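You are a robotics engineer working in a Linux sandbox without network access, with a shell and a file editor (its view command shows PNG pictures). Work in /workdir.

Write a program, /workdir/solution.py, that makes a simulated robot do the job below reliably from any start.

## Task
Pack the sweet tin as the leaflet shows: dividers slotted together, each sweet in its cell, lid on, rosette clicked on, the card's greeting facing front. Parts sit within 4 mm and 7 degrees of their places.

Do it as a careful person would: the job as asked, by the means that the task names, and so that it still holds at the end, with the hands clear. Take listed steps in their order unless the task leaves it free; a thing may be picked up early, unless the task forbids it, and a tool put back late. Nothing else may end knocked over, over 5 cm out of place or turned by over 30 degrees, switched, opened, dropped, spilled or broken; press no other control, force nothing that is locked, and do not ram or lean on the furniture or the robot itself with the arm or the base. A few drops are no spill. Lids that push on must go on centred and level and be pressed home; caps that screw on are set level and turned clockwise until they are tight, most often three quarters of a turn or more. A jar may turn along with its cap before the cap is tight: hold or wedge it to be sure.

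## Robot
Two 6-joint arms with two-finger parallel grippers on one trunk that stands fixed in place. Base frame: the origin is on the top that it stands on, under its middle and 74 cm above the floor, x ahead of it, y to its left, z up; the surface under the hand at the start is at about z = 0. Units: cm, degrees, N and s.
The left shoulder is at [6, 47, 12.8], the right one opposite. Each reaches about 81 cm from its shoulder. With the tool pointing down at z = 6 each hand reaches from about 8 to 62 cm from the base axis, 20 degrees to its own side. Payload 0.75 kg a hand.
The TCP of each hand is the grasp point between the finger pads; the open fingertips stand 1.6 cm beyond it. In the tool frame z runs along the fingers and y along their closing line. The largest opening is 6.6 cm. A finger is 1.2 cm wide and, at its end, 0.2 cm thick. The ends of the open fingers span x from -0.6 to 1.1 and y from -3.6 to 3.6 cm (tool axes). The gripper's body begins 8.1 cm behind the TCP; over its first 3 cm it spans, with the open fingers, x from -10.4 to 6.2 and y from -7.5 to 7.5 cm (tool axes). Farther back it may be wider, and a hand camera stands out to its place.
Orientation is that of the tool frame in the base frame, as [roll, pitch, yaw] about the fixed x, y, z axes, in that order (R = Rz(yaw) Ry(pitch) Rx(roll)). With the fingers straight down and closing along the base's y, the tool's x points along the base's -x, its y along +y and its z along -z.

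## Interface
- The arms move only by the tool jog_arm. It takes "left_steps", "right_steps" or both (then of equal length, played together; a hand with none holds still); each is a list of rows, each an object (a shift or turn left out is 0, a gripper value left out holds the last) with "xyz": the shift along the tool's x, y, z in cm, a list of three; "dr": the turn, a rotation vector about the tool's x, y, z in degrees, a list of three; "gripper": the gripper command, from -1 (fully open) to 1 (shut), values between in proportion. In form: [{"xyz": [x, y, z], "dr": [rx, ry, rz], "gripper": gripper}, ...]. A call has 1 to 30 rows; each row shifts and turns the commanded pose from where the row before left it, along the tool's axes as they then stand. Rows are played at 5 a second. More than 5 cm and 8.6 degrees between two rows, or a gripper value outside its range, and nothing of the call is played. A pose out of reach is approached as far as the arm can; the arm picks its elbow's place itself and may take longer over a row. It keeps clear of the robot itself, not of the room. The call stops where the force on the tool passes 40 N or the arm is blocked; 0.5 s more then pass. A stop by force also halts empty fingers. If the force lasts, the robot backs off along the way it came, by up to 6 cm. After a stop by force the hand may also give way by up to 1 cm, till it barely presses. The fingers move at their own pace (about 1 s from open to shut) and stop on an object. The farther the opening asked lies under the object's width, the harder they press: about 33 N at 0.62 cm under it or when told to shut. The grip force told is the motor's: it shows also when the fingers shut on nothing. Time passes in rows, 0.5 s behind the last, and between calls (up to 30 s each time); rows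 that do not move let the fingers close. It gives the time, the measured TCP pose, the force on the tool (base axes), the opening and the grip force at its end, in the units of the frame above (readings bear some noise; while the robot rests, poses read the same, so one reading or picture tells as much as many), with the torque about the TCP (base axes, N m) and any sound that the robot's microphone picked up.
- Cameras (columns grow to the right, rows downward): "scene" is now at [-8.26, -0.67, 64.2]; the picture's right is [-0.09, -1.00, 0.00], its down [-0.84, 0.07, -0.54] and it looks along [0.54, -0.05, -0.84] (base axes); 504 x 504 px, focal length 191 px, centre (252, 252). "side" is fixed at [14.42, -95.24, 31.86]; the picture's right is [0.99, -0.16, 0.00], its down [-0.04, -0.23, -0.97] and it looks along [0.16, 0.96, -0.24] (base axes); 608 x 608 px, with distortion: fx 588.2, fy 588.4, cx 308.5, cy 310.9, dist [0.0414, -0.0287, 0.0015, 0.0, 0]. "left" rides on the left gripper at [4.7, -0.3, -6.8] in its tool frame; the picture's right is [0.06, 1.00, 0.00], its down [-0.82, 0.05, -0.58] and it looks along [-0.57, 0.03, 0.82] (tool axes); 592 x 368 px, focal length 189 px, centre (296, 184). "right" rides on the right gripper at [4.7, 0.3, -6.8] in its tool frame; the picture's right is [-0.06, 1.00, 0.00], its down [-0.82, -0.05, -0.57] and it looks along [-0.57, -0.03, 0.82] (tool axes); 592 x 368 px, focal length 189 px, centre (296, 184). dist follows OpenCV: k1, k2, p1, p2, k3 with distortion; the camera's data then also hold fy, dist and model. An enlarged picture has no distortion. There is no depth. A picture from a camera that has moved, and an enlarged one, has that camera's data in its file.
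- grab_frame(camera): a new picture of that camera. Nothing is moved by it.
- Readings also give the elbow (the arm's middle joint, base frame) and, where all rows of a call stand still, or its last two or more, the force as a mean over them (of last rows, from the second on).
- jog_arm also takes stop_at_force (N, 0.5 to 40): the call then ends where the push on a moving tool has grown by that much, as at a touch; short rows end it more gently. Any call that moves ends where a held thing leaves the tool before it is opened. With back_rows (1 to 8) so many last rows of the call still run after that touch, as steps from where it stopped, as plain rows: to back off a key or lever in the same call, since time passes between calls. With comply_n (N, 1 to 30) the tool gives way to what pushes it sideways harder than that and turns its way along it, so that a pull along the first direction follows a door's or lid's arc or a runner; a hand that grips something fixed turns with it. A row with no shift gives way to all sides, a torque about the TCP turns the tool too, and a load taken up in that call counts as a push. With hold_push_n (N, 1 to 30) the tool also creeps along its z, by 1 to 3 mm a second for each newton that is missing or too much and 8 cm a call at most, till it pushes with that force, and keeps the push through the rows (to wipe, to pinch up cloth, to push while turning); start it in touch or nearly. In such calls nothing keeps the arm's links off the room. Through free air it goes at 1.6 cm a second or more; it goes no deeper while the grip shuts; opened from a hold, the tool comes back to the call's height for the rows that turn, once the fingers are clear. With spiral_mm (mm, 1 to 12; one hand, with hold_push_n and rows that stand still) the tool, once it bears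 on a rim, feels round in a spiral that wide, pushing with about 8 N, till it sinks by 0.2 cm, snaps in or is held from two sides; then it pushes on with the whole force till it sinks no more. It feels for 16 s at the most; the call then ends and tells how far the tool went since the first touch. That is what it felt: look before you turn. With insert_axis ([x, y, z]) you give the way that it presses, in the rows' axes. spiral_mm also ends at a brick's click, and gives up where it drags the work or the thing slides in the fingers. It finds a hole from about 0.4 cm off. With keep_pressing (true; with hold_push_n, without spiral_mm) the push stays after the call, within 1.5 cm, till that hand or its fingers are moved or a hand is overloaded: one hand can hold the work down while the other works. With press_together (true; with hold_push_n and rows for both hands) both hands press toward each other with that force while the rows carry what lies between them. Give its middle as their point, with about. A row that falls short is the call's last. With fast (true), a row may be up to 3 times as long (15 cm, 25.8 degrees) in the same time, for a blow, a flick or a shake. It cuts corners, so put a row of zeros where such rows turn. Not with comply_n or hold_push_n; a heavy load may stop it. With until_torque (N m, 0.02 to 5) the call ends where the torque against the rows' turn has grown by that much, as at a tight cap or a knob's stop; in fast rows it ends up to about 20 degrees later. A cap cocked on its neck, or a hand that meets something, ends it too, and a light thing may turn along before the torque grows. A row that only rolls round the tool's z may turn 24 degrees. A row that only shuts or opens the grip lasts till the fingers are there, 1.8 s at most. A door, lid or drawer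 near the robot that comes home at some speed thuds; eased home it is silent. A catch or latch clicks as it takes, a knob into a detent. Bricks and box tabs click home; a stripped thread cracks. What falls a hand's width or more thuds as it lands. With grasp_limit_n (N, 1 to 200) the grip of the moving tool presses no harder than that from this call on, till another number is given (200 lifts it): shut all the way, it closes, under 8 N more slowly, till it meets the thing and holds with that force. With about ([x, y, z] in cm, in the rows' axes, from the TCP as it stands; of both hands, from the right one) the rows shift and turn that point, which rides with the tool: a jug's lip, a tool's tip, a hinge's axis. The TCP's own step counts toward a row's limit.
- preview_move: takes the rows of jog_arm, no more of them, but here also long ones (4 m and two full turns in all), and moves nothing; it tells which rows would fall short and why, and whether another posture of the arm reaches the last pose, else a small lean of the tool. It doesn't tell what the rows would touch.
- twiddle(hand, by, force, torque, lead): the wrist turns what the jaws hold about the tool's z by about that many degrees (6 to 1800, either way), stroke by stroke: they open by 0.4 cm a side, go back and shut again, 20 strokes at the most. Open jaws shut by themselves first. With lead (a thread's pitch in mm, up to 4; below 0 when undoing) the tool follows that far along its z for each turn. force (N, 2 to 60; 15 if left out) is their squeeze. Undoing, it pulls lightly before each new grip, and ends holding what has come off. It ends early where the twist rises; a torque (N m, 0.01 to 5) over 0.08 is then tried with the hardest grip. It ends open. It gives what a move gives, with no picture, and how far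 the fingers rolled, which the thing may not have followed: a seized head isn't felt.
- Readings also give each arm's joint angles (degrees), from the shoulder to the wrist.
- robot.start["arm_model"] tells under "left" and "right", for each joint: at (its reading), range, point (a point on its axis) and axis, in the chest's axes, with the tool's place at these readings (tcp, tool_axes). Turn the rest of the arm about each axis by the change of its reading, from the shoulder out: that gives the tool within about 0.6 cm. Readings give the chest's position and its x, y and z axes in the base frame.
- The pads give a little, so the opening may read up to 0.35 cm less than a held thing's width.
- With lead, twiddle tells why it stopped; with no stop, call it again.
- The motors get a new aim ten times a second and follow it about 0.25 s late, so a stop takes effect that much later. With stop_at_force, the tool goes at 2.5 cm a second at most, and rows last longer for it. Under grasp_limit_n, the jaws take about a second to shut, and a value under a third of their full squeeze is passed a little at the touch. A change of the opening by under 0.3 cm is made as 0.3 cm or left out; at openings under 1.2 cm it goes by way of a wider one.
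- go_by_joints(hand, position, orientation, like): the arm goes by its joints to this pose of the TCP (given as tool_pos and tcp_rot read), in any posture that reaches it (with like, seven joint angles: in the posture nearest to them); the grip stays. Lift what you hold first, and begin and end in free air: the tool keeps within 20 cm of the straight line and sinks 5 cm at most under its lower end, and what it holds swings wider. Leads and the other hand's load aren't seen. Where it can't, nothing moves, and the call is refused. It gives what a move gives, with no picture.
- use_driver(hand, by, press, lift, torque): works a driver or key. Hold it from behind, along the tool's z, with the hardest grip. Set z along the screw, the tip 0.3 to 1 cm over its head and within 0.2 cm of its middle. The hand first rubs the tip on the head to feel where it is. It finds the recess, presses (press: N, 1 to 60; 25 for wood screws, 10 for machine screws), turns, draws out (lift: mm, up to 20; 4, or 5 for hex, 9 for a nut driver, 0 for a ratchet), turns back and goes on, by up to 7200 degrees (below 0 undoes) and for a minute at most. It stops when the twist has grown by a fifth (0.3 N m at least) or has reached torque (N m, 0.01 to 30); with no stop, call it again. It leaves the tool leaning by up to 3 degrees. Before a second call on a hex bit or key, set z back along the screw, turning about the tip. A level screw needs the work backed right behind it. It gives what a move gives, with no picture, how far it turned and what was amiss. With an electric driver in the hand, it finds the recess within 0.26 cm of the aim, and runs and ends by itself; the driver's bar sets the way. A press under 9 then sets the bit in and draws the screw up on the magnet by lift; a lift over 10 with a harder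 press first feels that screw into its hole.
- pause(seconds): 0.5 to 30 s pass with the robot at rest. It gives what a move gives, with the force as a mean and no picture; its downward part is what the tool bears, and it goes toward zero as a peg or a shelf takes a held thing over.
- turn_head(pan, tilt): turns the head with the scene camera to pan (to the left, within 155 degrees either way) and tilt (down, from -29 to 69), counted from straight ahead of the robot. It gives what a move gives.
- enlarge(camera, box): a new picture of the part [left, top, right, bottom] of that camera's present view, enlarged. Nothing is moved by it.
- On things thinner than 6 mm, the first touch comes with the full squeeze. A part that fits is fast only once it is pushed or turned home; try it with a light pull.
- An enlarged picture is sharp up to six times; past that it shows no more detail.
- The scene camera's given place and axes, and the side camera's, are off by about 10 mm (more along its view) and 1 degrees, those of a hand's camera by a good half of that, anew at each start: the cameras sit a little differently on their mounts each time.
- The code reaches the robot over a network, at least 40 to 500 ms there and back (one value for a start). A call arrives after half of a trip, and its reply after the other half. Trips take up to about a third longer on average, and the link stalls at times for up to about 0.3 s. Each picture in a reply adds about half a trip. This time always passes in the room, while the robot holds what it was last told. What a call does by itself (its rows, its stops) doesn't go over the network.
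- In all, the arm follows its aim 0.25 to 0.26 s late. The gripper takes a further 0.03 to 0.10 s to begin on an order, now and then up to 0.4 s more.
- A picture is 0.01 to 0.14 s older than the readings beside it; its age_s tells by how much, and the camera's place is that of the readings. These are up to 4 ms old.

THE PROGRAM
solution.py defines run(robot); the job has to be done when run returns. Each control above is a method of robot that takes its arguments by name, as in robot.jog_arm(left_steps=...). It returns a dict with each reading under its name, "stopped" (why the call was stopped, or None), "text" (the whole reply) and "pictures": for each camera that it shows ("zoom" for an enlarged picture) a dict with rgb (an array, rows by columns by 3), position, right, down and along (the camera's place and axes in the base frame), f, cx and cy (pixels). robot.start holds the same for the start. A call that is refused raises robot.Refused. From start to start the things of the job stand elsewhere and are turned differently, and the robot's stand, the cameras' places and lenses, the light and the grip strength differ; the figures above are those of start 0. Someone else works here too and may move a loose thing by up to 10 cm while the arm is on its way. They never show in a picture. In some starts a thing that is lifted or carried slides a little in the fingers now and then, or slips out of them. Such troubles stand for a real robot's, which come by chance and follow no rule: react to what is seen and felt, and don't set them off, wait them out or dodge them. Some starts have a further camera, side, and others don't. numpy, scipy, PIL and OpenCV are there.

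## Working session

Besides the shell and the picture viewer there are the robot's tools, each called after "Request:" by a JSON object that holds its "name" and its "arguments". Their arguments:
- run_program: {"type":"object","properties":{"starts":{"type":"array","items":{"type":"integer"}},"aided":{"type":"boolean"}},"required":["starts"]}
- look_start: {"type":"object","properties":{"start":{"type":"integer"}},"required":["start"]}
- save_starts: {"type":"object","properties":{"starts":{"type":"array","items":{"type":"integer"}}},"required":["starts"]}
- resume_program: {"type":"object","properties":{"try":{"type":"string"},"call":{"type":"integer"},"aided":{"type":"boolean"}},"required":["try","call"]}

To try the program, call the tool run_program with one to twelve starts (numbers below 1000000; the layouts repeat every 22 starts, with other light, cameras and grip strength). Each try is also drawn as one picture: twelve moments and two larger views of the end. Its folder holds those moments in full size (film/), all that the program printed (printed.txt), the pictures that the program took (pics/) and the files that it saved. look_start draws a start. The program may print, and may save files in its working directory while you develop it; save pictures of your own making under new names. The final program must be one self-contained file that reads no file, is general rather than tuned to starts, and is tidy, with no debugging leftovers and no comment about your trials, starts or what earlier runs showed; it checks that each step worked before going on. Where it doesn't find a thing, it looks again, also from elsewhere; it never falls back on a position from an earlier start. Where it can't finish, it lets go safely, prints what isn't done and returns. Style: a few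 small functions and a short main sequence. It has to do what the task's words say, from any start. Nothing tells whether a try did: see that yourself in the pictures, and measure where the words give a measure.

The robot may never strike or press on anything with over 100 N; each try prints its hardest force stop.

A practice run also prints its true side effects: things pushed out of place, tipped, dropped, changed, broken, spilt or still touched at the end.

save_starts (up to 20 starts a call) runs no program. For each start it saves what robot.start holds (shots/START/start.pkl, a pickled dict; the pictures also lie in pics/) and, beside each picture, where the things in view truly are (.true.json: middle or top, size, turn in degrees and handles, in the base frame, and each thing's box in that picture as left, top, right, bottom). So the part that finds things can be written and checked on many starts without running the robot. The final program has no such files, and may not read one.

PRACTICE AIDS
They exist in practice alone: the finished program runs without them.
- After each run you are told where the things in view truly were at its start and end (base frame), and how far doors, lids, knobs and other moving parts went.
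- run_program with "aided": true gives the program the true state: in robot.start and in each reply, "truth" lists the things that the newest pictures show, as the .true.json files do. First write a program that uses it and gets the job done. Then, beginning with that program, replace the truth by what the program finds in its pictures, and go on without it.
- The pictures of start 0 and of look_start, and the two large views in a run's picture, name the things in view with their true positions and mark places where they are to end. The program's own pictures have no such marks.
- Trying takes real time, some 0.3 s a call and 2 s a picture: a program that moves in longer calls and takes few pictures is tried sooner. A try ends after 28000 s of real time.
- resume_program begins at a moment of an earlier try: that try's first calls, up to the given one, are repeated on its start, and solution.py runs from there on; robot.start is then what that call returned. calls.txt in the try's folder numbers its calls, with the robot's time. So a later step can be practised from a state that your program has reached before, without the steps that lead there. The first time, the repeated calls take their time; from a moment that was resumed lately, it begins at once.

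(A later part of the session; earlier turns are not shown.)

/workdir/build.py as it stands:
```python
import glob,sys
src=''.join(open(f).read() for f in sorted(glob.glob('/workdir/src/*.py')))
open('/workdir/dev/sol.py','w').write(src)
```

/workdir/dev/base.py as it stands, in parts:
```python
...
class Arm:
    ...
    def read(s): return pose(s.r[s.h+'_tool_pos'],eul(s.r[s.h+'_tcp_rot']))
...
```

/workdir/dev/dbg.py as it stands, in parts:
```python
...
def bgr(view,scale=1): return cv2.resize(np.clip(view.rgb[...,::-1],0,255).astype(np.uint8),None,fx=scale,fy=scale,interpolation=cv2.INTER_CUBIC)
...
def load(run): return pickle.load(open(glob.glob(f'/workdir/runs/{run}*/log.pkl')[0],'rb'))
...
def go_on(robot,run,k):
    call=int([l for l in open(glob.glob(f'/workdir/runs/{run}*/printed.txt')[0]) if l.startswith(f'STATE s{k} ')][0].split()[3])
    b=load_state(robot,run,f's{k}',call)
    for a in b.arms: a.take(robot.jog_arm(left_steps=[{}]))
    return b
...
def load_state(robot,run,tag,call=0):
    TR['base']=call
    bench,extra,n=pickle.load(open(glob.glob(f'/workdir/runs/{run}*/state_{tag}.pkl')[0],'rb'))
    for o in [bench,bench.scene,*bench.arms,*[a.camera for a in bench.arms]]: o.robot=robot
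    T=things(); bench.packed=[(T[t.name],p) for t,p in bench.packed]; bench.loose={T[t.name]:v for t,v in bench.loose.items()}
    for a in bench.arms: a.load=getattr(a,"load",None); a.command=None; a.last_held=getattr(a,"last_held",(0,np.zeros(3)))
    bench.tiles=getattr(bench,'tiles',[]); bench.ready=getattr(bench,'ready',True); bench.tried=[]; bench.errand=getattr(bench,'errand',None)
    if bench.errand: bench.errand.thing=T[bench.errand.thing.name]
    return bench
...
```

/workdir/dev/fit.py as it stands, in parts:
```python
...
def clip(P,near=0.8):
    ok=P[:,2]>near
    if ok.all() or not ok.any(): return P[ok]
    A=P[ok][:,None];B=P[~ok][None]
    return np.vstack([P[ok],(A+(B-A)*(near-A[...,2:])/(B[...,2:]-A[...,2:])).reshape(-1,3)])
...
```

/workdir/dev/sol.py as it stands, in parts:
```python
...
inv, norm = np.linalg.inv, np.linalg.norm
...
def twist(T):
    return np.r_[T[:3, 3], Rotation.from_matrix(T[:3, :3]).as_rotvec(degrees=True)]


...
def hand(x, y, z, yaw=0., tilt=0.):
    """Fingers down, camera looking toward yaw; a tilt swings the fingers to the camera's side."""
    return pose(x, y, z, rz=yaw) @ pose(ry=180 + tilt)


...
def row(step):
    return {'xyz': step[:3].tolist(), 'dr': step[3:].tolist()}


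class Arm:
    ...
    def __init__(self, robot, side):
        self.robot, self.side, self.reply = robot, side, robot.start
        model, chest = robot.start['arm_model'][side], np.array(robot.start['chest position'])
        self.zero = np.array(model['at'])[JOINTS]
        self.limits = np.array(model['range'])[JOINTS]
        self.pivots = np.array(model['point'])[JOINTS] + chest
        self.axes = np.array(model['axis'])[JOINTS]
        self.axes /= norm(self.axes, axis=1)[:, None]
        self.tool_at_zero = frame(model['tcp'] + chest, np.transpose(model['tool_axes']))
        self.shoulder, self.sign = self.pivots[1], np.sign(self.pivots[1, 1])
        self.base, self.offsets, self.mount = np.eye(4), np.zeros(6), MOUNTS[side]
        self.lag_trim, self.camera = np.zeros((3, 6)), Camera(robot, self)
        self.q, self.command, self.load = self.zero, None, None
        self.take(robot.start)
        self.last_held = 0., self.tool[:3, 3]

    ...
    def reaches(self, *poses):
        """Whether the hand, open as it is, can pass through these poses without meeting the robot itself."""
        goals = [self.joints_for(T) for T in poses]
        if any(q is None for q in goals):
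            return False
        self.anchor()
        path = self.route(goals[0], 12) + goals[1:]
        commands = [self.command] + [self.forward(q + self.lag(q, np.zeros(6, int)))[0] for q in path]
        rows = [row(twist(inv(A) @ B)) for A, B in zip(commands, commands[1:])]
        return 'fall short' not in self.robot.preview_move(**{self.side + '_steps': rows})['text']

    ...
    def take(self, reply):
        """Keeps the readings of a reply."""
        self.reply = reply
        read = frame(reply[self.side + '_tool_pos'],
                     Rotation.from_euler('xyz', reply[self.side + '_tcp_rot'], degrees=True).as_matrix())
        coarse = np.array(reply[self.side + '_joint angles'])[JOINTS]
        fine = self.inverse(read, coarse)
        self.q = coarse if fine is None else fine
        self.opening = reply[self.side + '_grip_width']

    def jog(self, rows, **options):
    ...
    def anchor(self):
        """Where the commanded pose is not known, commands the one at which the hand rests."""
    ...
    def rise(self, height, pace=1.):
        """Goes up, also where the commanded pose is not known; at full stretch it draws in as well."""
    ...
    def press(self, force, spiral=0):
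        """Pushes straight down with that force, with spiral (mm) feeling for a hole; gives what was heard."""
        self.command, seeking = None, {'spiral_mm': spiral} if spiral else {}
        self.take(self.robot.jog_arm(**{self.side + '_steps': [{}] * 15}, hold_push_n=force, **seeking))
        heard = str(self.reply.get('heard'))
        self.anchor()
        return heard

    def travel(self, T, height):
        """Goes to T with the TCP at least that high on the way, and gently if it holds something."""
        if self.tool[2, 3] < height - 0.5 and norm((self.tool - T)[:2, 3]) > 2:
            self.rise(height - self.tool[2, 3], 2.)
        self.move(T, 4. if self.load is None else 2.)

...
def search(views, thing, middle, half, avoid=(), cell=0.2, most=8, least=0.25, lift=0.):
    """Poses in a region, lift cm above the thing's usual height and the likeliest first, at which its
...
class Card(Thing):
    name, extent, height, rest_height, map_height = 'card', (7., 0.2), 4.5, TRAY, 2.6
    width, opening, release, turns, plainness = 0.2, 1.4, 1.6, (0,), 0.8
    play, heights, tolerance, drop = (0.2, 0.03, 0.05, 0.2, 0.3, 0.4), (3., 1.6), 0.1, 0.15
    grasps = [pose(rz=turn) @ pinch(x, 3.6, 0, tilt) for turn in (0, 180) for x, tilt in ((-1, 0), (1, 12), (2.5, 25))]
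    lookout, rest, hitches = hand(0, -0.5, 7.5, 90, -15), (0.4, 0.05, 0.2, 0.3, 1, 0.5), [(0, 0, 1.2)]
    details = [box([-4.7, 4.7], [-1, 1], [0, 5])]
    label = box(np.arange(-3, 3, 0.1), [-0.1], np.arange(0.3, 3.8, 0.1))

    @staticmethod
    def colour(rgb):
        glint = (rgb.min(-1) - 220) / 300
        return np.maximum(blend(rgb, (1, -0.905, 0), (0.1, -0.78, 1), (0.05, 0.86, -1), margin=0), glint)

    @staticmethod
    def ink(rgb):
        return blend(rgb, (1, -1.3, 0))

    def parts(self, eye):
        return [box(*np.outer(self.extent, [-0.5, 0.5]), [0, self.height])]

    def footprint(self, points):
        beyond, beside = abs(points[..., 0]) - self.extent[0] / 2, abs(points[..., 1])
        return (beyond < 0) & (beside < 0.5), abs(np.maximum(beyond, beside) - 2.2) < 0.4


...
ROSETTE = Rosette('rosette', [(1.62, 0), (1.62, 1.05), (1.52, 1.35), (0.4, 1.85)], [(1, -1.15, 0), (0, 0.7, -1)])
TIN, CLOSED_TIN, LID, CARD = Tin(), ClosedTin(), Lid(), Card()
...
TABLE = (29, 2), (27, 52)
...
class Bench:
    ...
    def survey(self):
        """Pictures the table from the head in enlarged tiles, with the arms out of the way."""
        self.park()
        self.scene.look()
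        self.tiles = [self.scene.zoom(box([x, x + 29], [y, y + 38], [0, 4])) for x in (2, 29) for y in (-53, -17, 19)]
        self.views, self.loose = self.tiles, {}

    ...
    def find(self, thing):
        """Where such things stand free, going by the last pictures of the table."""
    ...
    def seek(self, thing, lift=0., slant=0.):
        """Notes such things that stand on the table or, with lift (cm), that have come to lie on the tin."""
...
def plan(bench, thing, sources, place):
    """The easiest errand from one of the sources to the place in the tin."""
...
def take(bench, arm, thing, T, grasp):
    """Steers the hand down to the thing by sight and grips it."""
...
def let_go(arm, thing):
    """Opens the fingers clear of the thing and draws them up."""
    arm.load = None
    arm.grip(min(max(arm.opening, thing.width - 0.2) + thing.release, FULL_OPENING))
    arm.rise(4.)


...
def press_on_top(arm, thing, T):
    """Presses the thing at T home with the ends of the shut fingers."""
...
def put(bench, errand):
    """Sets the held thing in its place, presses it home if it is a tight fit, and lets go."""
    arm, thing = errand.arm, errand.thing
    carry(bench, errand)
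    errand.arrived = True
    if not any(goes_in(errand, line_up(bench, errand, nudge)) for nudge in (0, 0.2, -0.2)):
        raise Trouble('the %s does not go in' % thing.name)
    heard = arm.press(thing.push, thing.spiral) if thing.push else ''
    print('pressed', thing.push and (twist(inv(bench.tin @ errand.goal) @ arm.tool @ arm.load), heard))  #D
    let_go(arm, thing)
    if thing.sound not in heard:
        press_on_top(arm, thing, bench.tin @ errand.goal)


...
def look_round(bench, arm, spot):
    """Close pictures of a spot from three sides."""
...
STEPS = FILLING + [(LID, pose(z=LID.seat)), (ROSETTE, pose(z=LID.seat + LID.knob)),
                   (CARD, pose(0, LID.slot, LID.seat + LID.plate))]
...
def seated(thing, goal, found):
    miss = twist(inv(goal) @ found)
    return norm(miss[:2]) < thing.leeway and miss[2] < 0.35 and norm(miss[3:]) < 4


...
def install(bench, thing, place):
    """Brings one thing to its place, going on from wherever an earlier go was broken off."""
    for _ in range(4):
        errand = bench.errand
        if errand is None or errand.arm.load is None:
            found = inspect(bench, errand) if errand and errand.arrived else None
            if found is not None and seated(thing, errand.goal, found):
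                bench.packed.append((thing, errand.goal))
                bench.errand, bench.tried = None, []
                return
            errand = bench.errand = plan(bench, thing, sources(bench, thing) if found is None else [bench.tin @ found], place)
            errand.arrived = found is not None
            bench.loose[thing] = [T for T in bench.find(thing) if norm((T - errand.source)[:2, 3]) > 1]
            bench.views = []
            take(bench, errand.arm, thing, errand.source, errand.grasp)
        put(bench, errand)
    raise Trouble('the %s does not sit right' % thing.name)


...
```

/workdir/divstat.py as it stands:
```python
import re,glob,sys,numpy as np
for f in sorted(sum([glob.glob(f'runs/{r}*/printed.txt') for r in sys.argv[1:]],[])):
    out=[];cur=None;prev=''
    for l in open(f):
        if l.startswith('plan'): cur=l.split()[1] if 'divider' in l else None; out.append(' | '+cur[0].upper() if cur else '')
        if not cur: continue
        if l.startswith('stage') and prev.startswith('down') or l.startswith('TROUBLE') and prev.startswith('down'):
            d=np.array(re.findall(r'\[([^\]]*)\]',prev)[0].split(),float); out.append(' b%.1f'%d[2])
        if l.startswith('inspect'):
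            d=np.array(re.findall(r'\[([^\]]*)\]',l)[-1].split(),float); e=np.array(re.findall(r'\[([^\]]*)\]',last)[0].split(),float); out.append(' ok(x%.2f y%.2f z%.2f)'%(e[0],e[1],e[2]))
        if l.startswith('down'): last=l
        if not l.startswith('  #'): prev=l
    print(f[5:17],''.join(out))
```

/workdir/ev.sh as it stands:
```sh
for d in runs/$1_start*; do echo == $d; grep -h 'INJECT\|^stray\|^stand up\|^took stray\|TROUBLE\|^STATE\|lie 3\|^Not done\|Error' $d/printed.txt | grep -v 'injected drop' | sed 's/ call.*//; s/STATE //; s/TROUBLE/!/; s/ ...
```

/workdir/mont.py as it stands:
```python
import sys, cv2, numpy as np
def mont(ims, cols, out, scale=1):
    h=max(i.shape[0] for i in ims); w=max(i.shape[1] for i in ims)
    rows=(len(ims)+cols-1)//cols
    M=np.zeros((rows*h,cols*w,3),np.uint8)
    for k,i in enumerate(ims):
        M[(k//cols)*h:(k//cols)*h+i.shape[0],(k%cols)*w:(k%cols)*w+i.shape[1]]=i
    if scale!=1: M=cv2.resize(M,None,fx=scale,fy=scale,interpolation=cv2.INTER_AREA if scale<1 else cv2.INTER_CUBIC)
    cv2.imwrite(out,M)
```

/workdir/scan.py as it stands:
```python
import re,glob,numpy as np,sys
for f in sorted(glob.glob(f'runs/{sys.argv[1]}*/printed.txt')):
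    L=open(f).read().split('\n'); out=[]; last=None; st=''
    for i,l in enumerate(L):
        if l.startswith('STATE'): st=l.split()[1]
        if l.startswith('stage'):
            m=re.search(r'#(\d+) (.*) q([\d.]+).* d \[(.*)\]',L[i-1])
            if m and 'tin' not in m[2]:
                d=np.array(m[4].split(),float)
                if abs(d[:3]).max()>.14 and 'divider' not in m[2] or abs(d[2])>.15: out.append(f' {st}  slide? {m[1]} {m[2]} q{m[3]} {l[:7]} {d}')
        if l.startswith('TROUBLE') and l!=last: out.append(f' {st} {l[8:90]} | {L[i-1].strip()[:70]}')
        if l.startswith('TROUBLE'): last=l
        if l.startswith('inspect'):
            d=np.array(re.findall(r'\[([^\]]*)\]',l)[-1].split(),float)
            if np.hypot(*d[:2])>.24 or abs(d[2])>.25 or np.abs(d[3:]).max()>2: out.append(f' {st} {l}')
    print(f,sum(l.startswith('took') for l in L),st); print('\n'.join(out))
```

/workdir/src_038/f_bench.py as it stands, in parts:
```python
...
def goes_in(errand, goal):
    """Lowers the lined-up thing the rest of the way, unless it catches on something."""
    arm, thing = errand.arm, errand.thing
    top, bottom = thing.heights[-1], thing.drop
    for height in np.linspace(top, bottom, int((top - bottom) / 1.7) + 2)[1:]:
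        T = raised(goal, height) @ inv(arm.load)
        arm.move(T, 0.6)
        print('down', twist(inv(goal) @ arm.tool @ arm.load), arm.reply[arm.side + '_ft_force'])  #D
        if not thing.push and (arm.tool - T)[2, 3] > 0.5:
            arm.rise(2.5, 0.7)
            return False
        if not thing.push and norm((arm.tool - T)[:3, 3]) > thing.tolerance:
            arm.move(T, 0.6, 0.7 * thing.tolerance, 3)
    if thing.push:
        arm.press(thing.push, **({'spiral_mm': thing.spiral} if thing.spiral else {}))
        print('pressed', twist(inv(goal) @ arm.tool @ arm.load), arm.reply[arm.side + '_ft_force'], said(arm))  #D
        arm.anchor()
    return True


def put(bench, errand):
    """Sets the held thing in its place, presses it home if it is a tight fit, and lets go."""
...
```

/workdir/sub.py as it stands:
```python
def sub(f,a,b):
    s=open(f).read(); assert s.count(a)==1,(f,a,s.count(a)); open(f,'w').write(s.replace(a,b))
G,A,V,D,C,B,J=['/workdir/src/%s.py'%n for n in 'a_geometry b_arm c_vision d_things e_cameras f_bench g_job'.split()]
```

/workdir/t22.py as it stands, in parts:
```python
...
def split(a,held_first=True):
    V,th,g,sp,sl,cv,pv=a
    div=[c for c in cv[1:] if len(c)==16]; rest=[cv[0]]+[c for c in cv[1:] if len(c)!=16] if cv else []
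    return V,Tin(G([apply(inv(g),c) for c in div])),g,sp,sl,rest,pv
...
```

```bash
cd /workdir && bash ev.sh 041 2500; python scan.py 041; python divstat.py 041; grep -h 'plan card\|^pressed (\|inspect lid\|inspect ros' runs/041*/printed.txt | cut -c1-150
```

```text
== runs/041_start83
s0|s1|s2|s3|s4|s5|s6|s7|s8|s9|s10|s11|s12|s13|s14|s15|s16|s17|s18|s19|s20|

== runs/041_start88
s0|s1|s2|s3|s4|s5|s6|s7|s8|s9|s10|s11|s12|s13|! the G is not where it was|s14|s15|s16|s17|s18|s19|s20|

== runs/041_start89
s0|s1|s2|s3|s4|s5|s6|s7|s8|s9|s10|s11|s12|s13|s14|s15|s16|s17|s18|s19|s20|

== runs/041_start97
s0|s1|s2|s3|s4|s5|s6|s7|s8|s9|s10|! stopped in row 8 the held thing left the tool|s11|s12|! stopped in row 30 the held thing left the tool| #274|stray G 3 [34.32 0.84 1.65] 179.0 4.6|stand up 3.0 [ 18.3 -31.7 58.05] [0. 0. 0.] 4.6 118.0 [12. 18. 1.75]|took 3.7| #301|stray G 3 [12.61 17.42 1.79] 96.0 7.8|stand up 1.71 [ 13.74 -33.16 43.56] [-0. -0. 0.] 4.8 37.0 [34.5 4.5 1.75]|took 3.7|s13|s14|s15|s16|s17|! the right arm fell short: stopped in row 16 (right hand): the held thing left the tool|s18|s19|s20|

runs/041_start83/printed.txt 21 s20
 s15 inspect coconut laddoo 0.86 [0.8  0.89] [-0.08 -0.04 -0.29  0.    0.   -0.  ]
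runs/041_start88/printed.txt 22 s20
 s13 the pista peda is not where it was | #227 pista peda q0.00 w0.00 n211 d [ 0.  0.  0.  0. -0. -0.]
 s18  slide? 338 rosette q0.71 stage 0 [ 0.01 -0.01 -0.16  0.   -0.   -0.  ]
 s19 inspect card 1.21 [0.9  0.94] [ 0.33 -0.05  0.05  0.25  0.08  0.34]
runs/041_start89/printed.txt 21 s20
 s16 inspect coconut laddoo 0.77 [0.82 0.68] [ 0.1   0.02 -0.39  0.    0.    0.  ]
runs/041_start97/printed.txt 26 s20
 s10 the left arm fell short: stopped in row 8 (left hand): the held thing left the too | took besan laddoo 3.4 [-0.    0.07 -0.06 -0.2  -0.03 -0.12]
 s12 the left arm fell short: stopped in row 30 (left hand): the held thing left the to | took pista peda 3.52 [ 0.05 -0.01 -0.04 -0.06 -0.06 -0.04]
 s16 inspect coconut laddoo 0.78 [0.83 0.66] [-0.09 -0.1  -0.36  0.   -0.   -0.  ]
 s17 the right arm fell short: stopped in row 16 (right hand): the held thing left the  | took lid 2.09 [-0.02 -0.03  0.04 -0.09  0.09 -0.31]
041_start83/  | L ok(x0.02 y0.03 z-0.02) | L ok(x-0.09 y-0.08 z0.21) | S b1.4 b1.3 ok(x-0.08 y0.15 z0.17) | S ok(x-0.01 y0.13 z0.28) | S b1.2 b1.1 ok(x0.01 y0.05 z0.04)
041_start88/  | L ok(x-0.01 y0.04 z0.10) | L ok(x0.03 y0.05 z0.33) | S b0.9 b1.2 ok(x0.03 y0.08 z0.72) | S ok(x0.05 y0.25 z0.55) | S ok(x0.03 y0.07 z0.37)
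041_start89/  | L ok(x-0.10 y0.01 z0.30) | L ok(x0.08 y0.01 z0.01) | S b1.0 b1.0 ok(x-0.02 y0.01 z0.19) | S b0.8 ok(x0.02 y0.13 z0.72) | S ok(x-0.05 y0.04 z0.58)
041_start97/  | L ok(x-0.18 y-0.03 z0.07) | L ok(x0.12 y0.03 z0.12) | S ok(x0.07 y-0.04 z0.12) | S ok(x0.06 y0.14 z0.42) | S ok(x-0.00 y0.03 z0.48)
pressed (array([-0.36,  0.27, -0.2 ,  0.27,  2.07, -0.13]), 'None')
inspect lid 0.96 [0.94 0.85] [-0.15  0.08  0.08 -0.58 -0.44 -0.06]
pressed (array([ 0.21, -0.05,  0.1 ,  0.32, -1.93, -0.16]), 'None')
inspect rosette 0.97 [0.97 0.95] [ 0.09  0.    0.07  0.   -0.   -0.  ]
plan card right 9.82 [ 18.85 -41.97   0.75  -0.     0.   -90.24] [ 26.51  -0.98   4.8   -0.    -0.   -90.12] [  -0.   -0. -180.]
pressed (array([-0.1 ,  0.11,  0.06,  0.06,  0.77,  0.26]), 'None')
inspect lid 0.97 [0.92 0.89] [ 0.04  0.07  0.11 -0.47 -0.69  0.17]
pressed (array([ 0.24,  0.01, -0.17,  0.33, -1.21,  0.14]), 'snap')
inspect rosette 0.98 [0.98 0.96] [ 0.    0.05  0.05 -0.   -0.   -0.  ]
plan card right 10.07 [ 19.72 -43.36   0.5   -0.     0.   -89.89] [ 26.59  -2.33   4.8   -0.    -0.   -90.17] [  -0.   -0. -180.]
plan card right 7.34 [ 26.57  -2.71   4.85   0.26  -0.14 -90.09] [ 26.62  -2.38   4.8   -0.    -0.   -90.43] [  -0.   -0. -180.]
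pressed (array([-0.18,  0.14,  0.07,  0.26,  0.98,  0.18]), 'None')
inspect lid 0.98 [0.91 0.93] [-0.02  0.08  0.11 -0.23 -1.04  0.2 ]
pressed (array([ 0.31, -0.01,  0.04,  0.07,  0.2 ,  0.28]), 'snap')
inspect rosette 0.99 [0.97 0.98] [ 0.05  0.03  0.08  0.   -0.   -0.  ]
plan card right 10.13 [ 20.65 -43.57  -0.17   0.    -0.   -89.6 ] [ 26.74  -2.27   4.8   -0.    -0.   -90.32] [  -0.   -0. -180.]
pressed (array([-0.21,  0.1 , -0.22,  0.88,  0.79, -0.11]), 'None')
inspect lid 0.77 [0.87 0.54] [-0.06 -0.06 -0.01 -0.24 -0.84 -0.32]
pressed (array([ 0.84,  0.01, -2.19, -0.27, -3.05,  0.44]), 'snap')
inspect rosette 0.98 [0.94 0.97] [-0.03  0.04  0.11  0.   -0.   -0.  ]
plan card right 10.0 [ 20.69 -42.58   0.72  -0.    -0.   -89.7 ] [ 25.92  -0.62   4.8    0.     0.   -89.56] [  -0.   -0. -180.]
```

```bash
cd /workdir/dev && python - <<'E'
from dbg import *
for r in ('041_start83','041_start88','041_start89','041_start97','040_start71','040_start84','040_start91'):
    log=load(r); print(r,[(i,l[2].get('heard')) for i,l in enumerate(log) if l[2].get('heard')])
log=load('041_start83')
for i,l in enumerate(log):
    if 'hold_push_n' in l[1]: print(i,{k:v for k,v in l[1].items() if 'steps' not in k},l[2]['right_tool_pos'],l[2]['right_ft_force'],[t for t in l[2]['text'].split('\n') if not t.startswith(('left_','right_','time','chest','head'))])
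log=load('041_start97')
for i,l in enumerate(log):
    if 'hold_push_n' in l[1]: print(i,{k:v for k,v in l[1].items() if 'steps' not in k},l[2]['right_tool_pos'],l[2]['right_ft_force'],l[2]['right_grip_width'],[t for t in l[2]['text'].split('\n') if not t.startswith(('left_','right_','time','chest','head'))])
E
```

```text
041_start83 [(1067, 'snap')]
041_start88 [(944, 'snap')]
041_start89 [(923, 'snap')]
041_start97 [(1147, 'snap')]
040_start71 [(1059, 'snap')]
040_start84 [(926, 'snap')]
040_start91 [(905, 'snap')]
1008 {'hold_push_n': 28} [22.62, -1.0, 6.36] [-5.3, -11.1, 27.5] ["right joints allow a turn about the tool's z of: [150.0, -200.0]"]
1060 {'hold_push_n': 26, 'spiral_mm': 4} [22.35, -0.94, 8.44] [0.2, 3.8, 4.3] ["right joints allow a turn about the tool's z of: [180.0, -170.0]", 'the right tool went since the first touch: [-0.06, -0.17, -0.73]', 'stopped in row 15 (right hand): it sank and bears again, or is held from two sides; the commanded pose is now the measured one']
1067 {'hold_push_n': 30} [22.36, -0.73, 9.96] [-4.2, -9.0, 31.9] ["right joints allow a turn about the tool's z of: [170.0, -170.0]", 'heard: snap']
1100 {'hold_push_n': 28} [20.43, -1.75, 6.91] [-1.0, -11.0, 28.3] 2.09 ["right joints allow a turn about the tool's z of: [150.0, -190.0]"]
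1147 {'hold_push_n': 26, 'spiral_mm': 4} [20.47, -0.98, 6.96] [0.6, 2.3, 2.8] 2.65 ["right joints allow a turn about the tool's z of: [180.0, -160.0]", 'the right tool went since the first touch: [0.1, 0.57, -2.28]', 'heard: snap', 'stopped in row 15 (right hand): it sank and bears again, or is held from two sides; the commanded pose is now the measured one']
```

View /workdir/runs/041_start97/film.png

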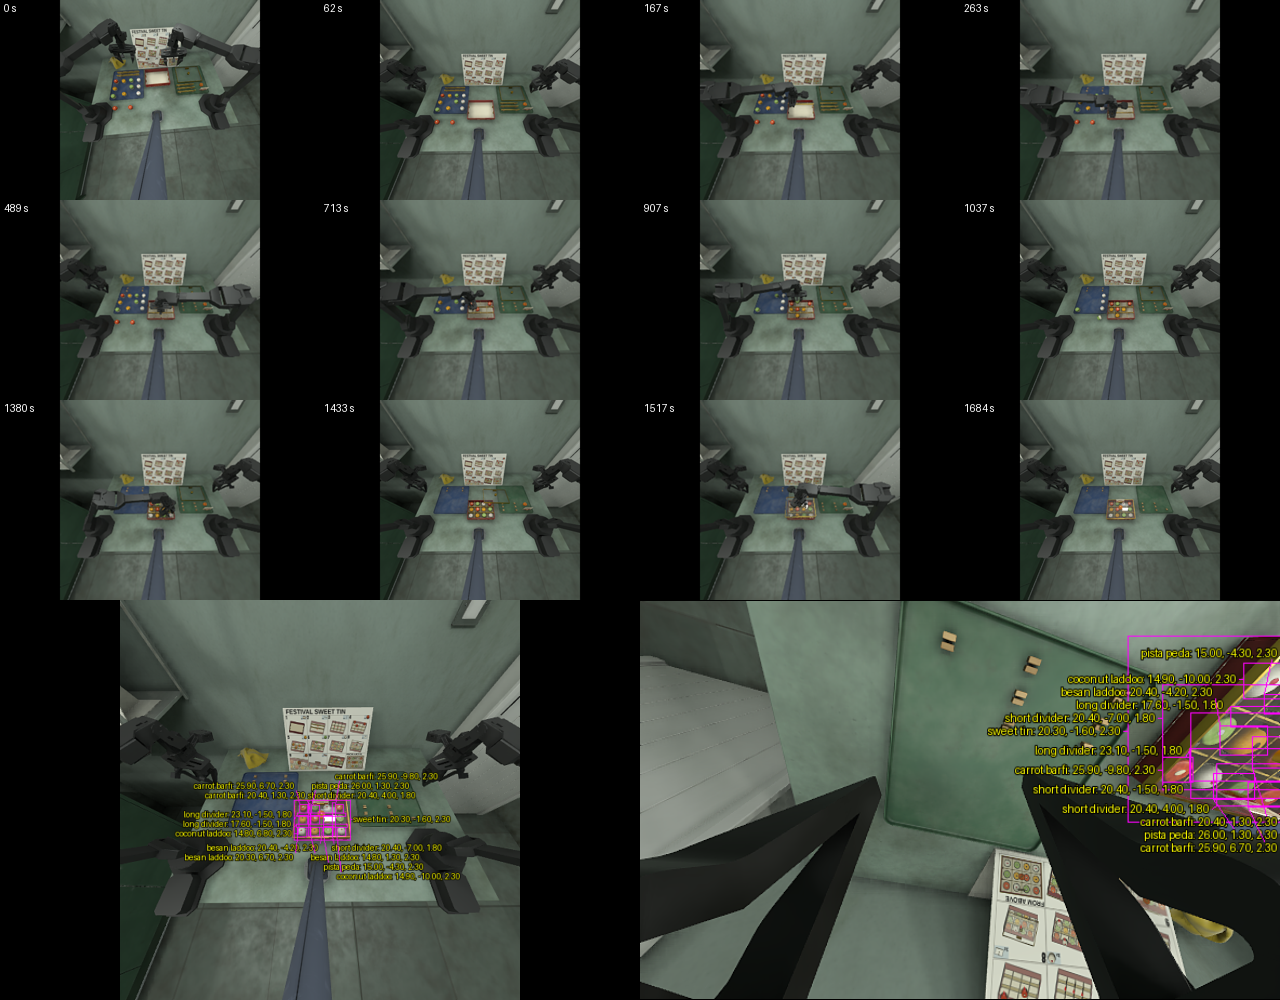

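```bash
cd /workdir && for f in runs/039*/printed.txt runs/04*/printed.txt; do echo $f; sed -n '/STATE s19/,$p' $f | grep -v scene | grep ' card q\|inspect card\|^down\|took\|plan' | sed 's/  */ /g; s/plan card.*\] \[\(.*\)\]$/PLAN \1/' | awk '/card q/{gsub(/[\[\]]/,""); printf "%s %s %s(%s,%s) ",$1,$3,$5,$7,$9; next} /^took/{printf "TOOK "; next} /^down/{printf "%s ",substr($0,1,18); next} {print}' ; done | cut -c1-420
```

```text
runs/039_start70/printed.txt
PLAN  -0. -0. -180.
#400 q1.07 n228(-0.06,0.02) #401 q1.09 n235(-0.07,-0.07) #402 q1.13 n222(0.,0.01) TOOK #404 q1.00 n60(0.04,0.09) #406 q0.83 n30(0.02,0.01) #408 q0.99 n24(-0.22,-0.01) #410 q1.20 n23(-0.03,-0.02) #412 q1.15 n23(-0.06,-0.03) down [ 0.06 0.06 0 #414 q1.20 n305(0.12,0.07) inspect card 1.2 [0.91 0.92] [ 0.12 -0.01 0.07 0.31 0.06 0.23]
runs/039_start71/printed.txt
runs/039_start74/printed.txt
PLAN  -0. -0. -180.
#371 q1.09 n254(0.3,-0.02) #372 q1.06 n260(-0.,0.05) #373 q1.07 n266(0.02,-0.01) TOOK #375 q0.88 n74(-0.02,0.01) #377 q0.82 n59(-0.02,-0.03) #379 q1.12 n51(-0.01,-0.) down [ 0.02 -0.04  #381 q1.17 n293(0.04,0.05) inspect card 1.17 [0.9 0.85] [ 0.04 0.04 0.05 0.17 -0.1 0.02]
runs/039_start75/printed.txt
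PLAN  -0. -0. -180.
#442 q1.09 n222(-0.23,0.16) #443 q1.05 n252(0.03,0.14) #444 q1.05 n262(-0.03,-0.01) TOOK #446 q1.04 n44(0.23,0.01) #448 q0.99 n40(-0.03,-0.01) #450 q1.09 n40(-0.02,-0.01) #452 q1.14 n40(0.01,0.01) #454 q1.12 n37(0.01,0.01) #456 q1.13 n40(0.01,0.01) #458 q1.01 n35(0.16,-0.02) #460 q0.93 n44(-0.03,-0.01) #462 q0.99 n44(-0.,-0.01) #464 q0.99 n42(-0.01,-0.01) #466 q0.97 n44(-0.,-0.01) #468 q1.08 n42(0.02,0.03) #471 q1.05
runs/040_start71/printed.txt
PLAN  -0. -0. -180.
#505 q1.05 n243(0.2,-0.29) #506 q1.02 n261(0.,0.07) #507 q1.05 n275(0.01,-0.) TOOK #509 q0.61 n64(0.38,0.02) #511 q0.74 n62(-0.13,-0.02) #513 q0.76 n70(-0.17,-0.03) down [ 0.03 -0.01  #515 q0.95 n295(-0.07,0.07) inspect card 0.95 [0.69 0.75] [-0.07 -0.04 0.07 0.42 0.01 0.27]
runs/040_start79/printed.txt
PLAN  0. -15.69 -179.32
#668 q1.00 n228(0.04,0.13) #669 q1.04 n267(0.07,-0.02) #670 q1.11 n274(-0.08,0.) TOOK runs/040_start84/printed.txt
PLAN  -0. -0. -180.
#361 q1.12 n240(-0.06,-0.12) #362 q1.10 n263(0.07,0.09) #363 q1.01 n256(0.02,0.02) TOOK #365 q1.12 n81(0.,0.04) #367 q1.08 n43(-0.,-0.) #369 q1.06 n47(0.02,0.02) #371 q1.19 n25(-0.04,-0.03) down [-0.1 0.05 0. #373 q0.81 n321(0.21,0.3) inspect card 0.81 [0.7 0.52] [ 0.21 0.1 0.3 -0.88 1.67 1.49]
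runs/040_start91/printed.txt
PLAN  38.69 -7.62 -174.52
#380 q0.99 n215(-0.19,0.28) #381 q0.99 n237(0.05,0.) #382 q0.97 n233(0.03,-0.05) TOOK #384 q0.40 n26(-0.11,-0.) #386 q0.39 n21(-0.,-0.) #388 q0.59 n31(-0.47,-0.) down [ 0.12 0.07 0 #390 q1.10 n294(0.03,0.04) inspect card 1.1 [0.87 0.78] [ 0.03 0.02 0.04 0.07 0.13 -0.13]
runs/041_start83/printed.txt
PLAN  -0. -0. -180.
#354 q1.05 n248(0.14,-0.15) #355 q1.06 n258(-0.06,-0.01) #356 q1.04 n272(-0.01,-0.02) TOOK #358 q1.15 n84(0.08,0.04) #360 q1.11 n69(-0.,0.01) #362 q1.00 n55(0.01,-0.05) down [-0.06 0.07 - #364 q1.06 n299(-0.04,0.05) inspect card 1.06 [0.77 0.86] [-0.04 -0.06 0.05 0.25 0.18 0.38]
runs/041_start88/printed.txt
PLAN  -0. -0. -180.
#363 q1.04 n259(-0.15,-0.01) #364 q1.15 n239(-0.01,-0.) #365 q1.16 n254(-0.03,0.03) TOOK #367 q1.02 n63(-0.08,-0.06) #369 q1.02 n47(-0.05,-0.04) #371 q1.02 n38(-0.05,-0.04) down [-0.01 0.02 0 #373 q1.21 n301(0.33,0.05) inspect card 1.21 [0.9 0.94] [ 0.33 -0.05 0.05 0.25 0.08 0.34]
PLAN  -0. -0. -180.
TOOK #378 q1.03 n66(-0.08,-0.06) #380 q1.03 n55(-0.08,-0.05) #382 q1.00 n47(-0.06,-0.05) #384 q1.00 n34(-0.06,-0.03) down [ 0.12 0. 0.3 #386 q1.20 n305(0.19,0.05) inspect card 1.2 [0.91 0.9 ] [ 0.19 -0.05 0.05 0.31 0. 0.11]
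runs/041_start89/printed.txt
PLAN  -0. -0. -180.
#337 q1.14 n251(0.01,0.54) #338 q1.13 n257(0.01,0.06) #339 q1.08 n254(-0.05,0.) TOOK #341 q1.13 n104(0.12,0.08) #343 q1.09 n62(-0.02,-0.) #345 q1.13 n40(0.01,0.04) down [ 0.01 0.09 0 #347 q1.21 n304(0.01,0.05) inspect card 1.21 [0.92 0.9 ] [ 0.01 -0.01 0.05 0.46 -0.03 -0.23]
runs/041_start97/printed.txt
PLAN  -0. -0. -180.
#464 q0.88 n178(-0.19,-0.22) #465 q0.97 n245(0.,0.06) #466 q0.95 n253(0.04,0.) TOOK #468 q0.67 n82(0.11,-0.01) #470 q0.80 n67(-0.01,-0.) #472 q0.93 n54(0.,0.) down [-0.06 0.07 0 #474 q1.12 n302(-0.2,0.08) inspect card 1.12 [0.82 0.88] [-0.2 -0.03 0.08 -1.52 0.11 -0.13]
```

```bash
cd /workdir && python - <<'E'
from sub import *
sub(D,"play, heights, tolerance, drop = (0.2, 0.03, 0.05, 0.2, 0.3, 0.4), (3., 1.6), 0.1, 0.15","play, heights, tolerance, drop, leeway = (0.05, 0.03, 0.05, 0.2, 0.3, 0.4), (3., 1.6), 0.1, 0.1, 0.26")
sub(A,"self.q, self.command, self.load = self.zero, None, None","self.q, self.command, self.load, self.heard = self.zero, None, None, ''")
sub(A,'''        self.reply = reply
''','''        self.reply, self.heard = reply, self.heard + str(reply.get('heard') or '')
''')
sub(A,'''feeling for a hole; gives what was heard."""''','''feeling for a hole."""''')
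sub(A,'''        heard = str(self.reply.get('heard'))
        self.anchor()
        return heard
''','''        self.anchor()
''')
sub(B,'''    heard = arm.press(thing.push, thing.spiral) if thing.push else ''
    print('pressed', thing.push and (twist(inv(bench.tin @ errand.goal) @ arm.tool @ arm.load), heard))  #D
    let_go(arm, thing)
    if thing.sound not in heard:
        press_on_top(arm, thing, bench.tin @ errand.goal)
''','''    if thing.push:
        arm.press(thing.push, thing.spiral)
        print('pressed', twist(inv(bench.tin @ errand.goal) @ arm.tool @ arm.load), arm.heard)  #D
    let_go(arm, thing)
    for _ in range(2):
        if thing.sound not in arm.heard:
            press_on_top(arm, thing, bench.tin @ errand.goal)
''')
sub(B,"    errand.arrived = True\n","    errand.arrived, arm.heard = True, ''\n")
sub(J,"if found is not None and seated(thing, errand.goal, found):","if found is not None and seated(thing, errand.goal, found) and thing.sound in errand.arm.heard:")
s=open('dev/dbg.py').read()
s=s.replace('a.command=None;','a.command=None; a.heard="";')
open('dev/dbg.py','w').write(s)
E
python build.py; grep 'STATE s1[789]' runs/041_start89/printed.txt; cat > dev/exp_drop.py <<'E'
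from dbg import *
from exp_full import keep_lies
def snap(bench,arm,spot,tag):
    V=look_round(bench,arm,np.array(spot)); pickle.dump([(v.rgb.clip(0,255).astype(np.uint8),v.f,v.centre,v.place) for v in V],open(f'close_{tag}.pkl','wb'))
    return V
def main(robot):
    b=go_on(robot,'041_start89',18); rng=np.random.default_rng(1); arm=b.arms[1]; ims=[]
    for k in range(6):
        b.survey(); S=b.find(ROSETTE)
        for lift in (2.5,4.4):
            if not S: b.seek(ROSETTE,lift); S=b.find(ROSETTE)
        print(k,[twist(T) for T in S])
        if not S: break
        e=plan(b,ROSETTE,S,STEPS[-2][1]); take(b,e.arm,ROSETTE,e.source,e.grasp); arm=e.arm
        arm.rise(3.)
        xy=[(36,-30),(30,-18),(38,-24),(36,-34),(33,-15),(24,-6)][k]; z=[3,10,10,10,10,10][k]
        arm.travel(hand(*xy,z+2,-20,rng.uniform(0,8)),11); arm.load=None
        arm.jog([row(np.array([0,1.5,0,0,0,0.]))|{'gripper':-1}]*4); arm.command=None
        arm.rise(3.); b.survey()
        g=search(b.views,ROSETTE,*TABLE,[(b.tin,np.add(LID.extent,1))]*(k<5),most=3,least=.05); g=min(g,key=lambda T:norm(T[:2,3]-xy)); print('landed',xy,twist(g))
        V=snap(b,arm,g[:3,3]+[0,0,.8],k); ims+=[bgr(v,.5) for v in V]; mont(ims,3,'drops.png'); sys.stdout.flush()
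E
cp dev/exp.py dev/exp_full.py; cp dev/exp_drop.py dev/exp.py
```

```text
STATE s17 call 841 time 1319.1
STATE s17 call 845 time 1326.0
STATE s18 call 882 time 1390.0
STATE s19 call 928 time 1456.5
```

Request:
{"name": "resume_program", "arguments": {"try": "041_start89", "call": 882}}

```text
start 89: the program crashed; ended at 1699 s after 223 calls; force stops 1, the hardest at 51 N; side effects: none; picture: runs/042_start89/film.png
truly, at the start (base frame, cm): sweet tin middle [36.3, -5.5, 2.3], turned -90.0 degrees; long divider middle [42.8, 25.5, 1.6], turned -90.0 degrees; long divider middle [46.3, 25.5, 1.6], turned -90.0 degrees; short divider middle [20.3, -28.0, 1.6], turned -90.0 degrees; short divider middle [23.7, -28.0, 1.6], turned -90.0 degrees; short divider middle [27.1, -28.0, 1.6], turned -90.0 degrees; carrot barfi middle [14.6, 28.6, 1.7], turned 41.0 degrees; pista peda middle [9.3, 18.5, 1.7], turned 176.0 degrees; coconut laddoo middle [21.8, 15.0, 2.1], turned 98.0 degrees; carrot barfi middle [22.9, 36.4, 2.1], turned -42.0 degrees; besan laddoo middle [22.4, 26.5, 2.1], turned 116.0 degrees; carrot barfi middle [35.8, 36.0, 2.1], turned 51.0 degrees; besan laddoo middle [28.8, 29.0, 2.1], turned 145.0 degrees; pista peda middle [6.3, 32.1, 1.7], turned -78.0 degrees; coconut laddoo middle [28.8, 15.0, 2.1], turned 4.0 degrees; besan laddoo middle [35.8, 29.0, 2.1], turned 98.0 degrees
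truly, at the end (base frame, cm): sweet tin middle [21.1, -2.0, 2.3], turned -91.0 degrees; long divider middle [23.8, -2.0, 1.8], turned -91.0 degrees; long divider middle [18.4, -1.9, 1.8], turned -91.0 degrees; short divider middle [21.2, 3.5, 1.8], turned 179.0 degrees; short divider middle [21.0, -7.4, 1.8], turned 179.0 degrees; short divider middle [21.1, -1.9, 1.8], turned 179.0 degrees; carrot barfi middle [21.1, 0.7, 2.3], turned 70.0 degrees; pista peda middle [20.8, -10.1, 2.3], turned 40.0 degrees; coconut laddoo middle [15.5, -10.1, 2.3], turned -157.0 degrees; carrot barfi middle [26.7, 6.2, 2.3], turned -147.0 degrees; besan laddoo middle [15.6, 1.1, 2.3], turned 145.0 degrees; carrot barfi middle [26.4, -10.4, 2.3], turned -160.0 degrees; besan laddoo middle [21.1, -4.6, 2.3], turned 145.0 degrees; pista peda middle [15.5, -4.5, 2.3], turned -19.0 degrees; coconut laddoo middle [15.7, 6.3, 2.3], turned 19.0 degrees; besan laddoo middle [21.3, 6.4, 2.3], turned 65.0 degrees
 0.    0.   74.44] [ 0. -0.  0.]
took rosette 3.1 [ 0.08  0.02  0.01  0.17  0.17 -0.17]
landed (36, -30) [ 34.58 -29.22   0.4    0.     0.     0.  ]
1 [array([ 35.6 , -29.64,  -0.16,   0.  ,   0.  ,   0.  ])]
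plan rosette right 1.81 [ 35.6  -29.64  -0.16   0.     0.    30.  ] [20.38 -2.18  6.6   0.    0.   74.44] [ 0. -0.  0.]
took rosette 3.04 [-0.08 -0.04 -0.22 -0.01 -0.43 -0.17]
landed (30, -18) [ 25.58 -16.02   0.4    0.     0.     0.  ]
2 [array([ 26.29, -16.23,   0.15,   0.  ,  -0.  ,   0.  ])]
plan rosette right 1.9 [ 26.29 -16.23   0.15   0.    -0.    90.  ] [20.38 -2.18  6.6   0.    0.   74.44] [ 0. -0.  0.]
took rosette 3.22 [ 0.1   0.   -0.35  0.16 -0.04  0.16]
landed (38, -24) [ 36.98 -23.62   0.4    0.     0.     0.  ]
3 [array([ 38.12, -23.95,  -0.05,   0.  ,   0.  ,  -0.  ])]
plan rosette right 1.82 [ 38.12 -23.95  -0.05   0.     0.    30.  ] [20.38 -2.18  6.6   0.    0.   74.44] [ 0. -0.  0.]
took rosette 3.28 [-0.01 -0.06  0.05 -0.07  0.01 -0.24]
landed (36, -34) [ 35.38 -33.42   0.4    0.     0.     0.  ]
4 [array([20.2 ,  6.05,  2.45, -0.  , -0.  , -0.  ])]
plan rosette left 297.94 [20.2   6.05  2.45 -0.    0.   90.  ] [ 20.38  -2.18   6.6    0.     0.   -75.56] [ 0. -0.  0.]
Traceback (most recent call last):
  File "solution.py", line 6, in run
    try: exp.main(robot)
         ~~~~~~~~^^^^^^^
  File "/workdir/dev/exp.py", line 14, in main
    e=plan(b,ROSETTE,S,STEPS[-2][1]); take(b,e.arm,ROSETTE,e.source,e.grasp); arm=e.arm
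                                      ~~~~^^^^^^^^^^^^^^^^^^^^^^^^^^^^^^^^^^
  File "/workdir/dev/sol.py", line 1176, in take
    arm.move(raised(T @ grasp, height), 2. if height else 0.7, 0.15)
    ~~~~~~~~^^^^^^^^^^^^^^^^^^^^^^^^^^^^^^^^^^^^^^^^^^^^^^^^^^^^^^^^
  File "/workdir/dev/sol.py", line 241, in move
    ways = self.play(self.route(goal, pace))
  File "/workdir/dev/sol.py", line 217, in play
    self.jog(rows[first:first + 30])
    ~~~~~~~~^^^^^^^^^^^^^^^^^^^^^^^^
  File "/workdir/dev/sol.py", line 187, in jog
    raise Trouble('the %s arm fell short: %s' % (self.side, stopped or 'out of reach'))
sol.Trouble: the left arm fell short: stopped in row 6 (left hand): the force on the tool passed its limit at 51 N (the readings are from after the stop); the commanded pose is now the measured one
```

```bash
cd /workdir; ls runs/042_start89/
```

```text
calls.txt
close_0.pkl
close_1.pkl
close_2.pkl
close_3.pkl
drops.png
film
film.png
log.pkl
pics
printed.txt
solution.py
```

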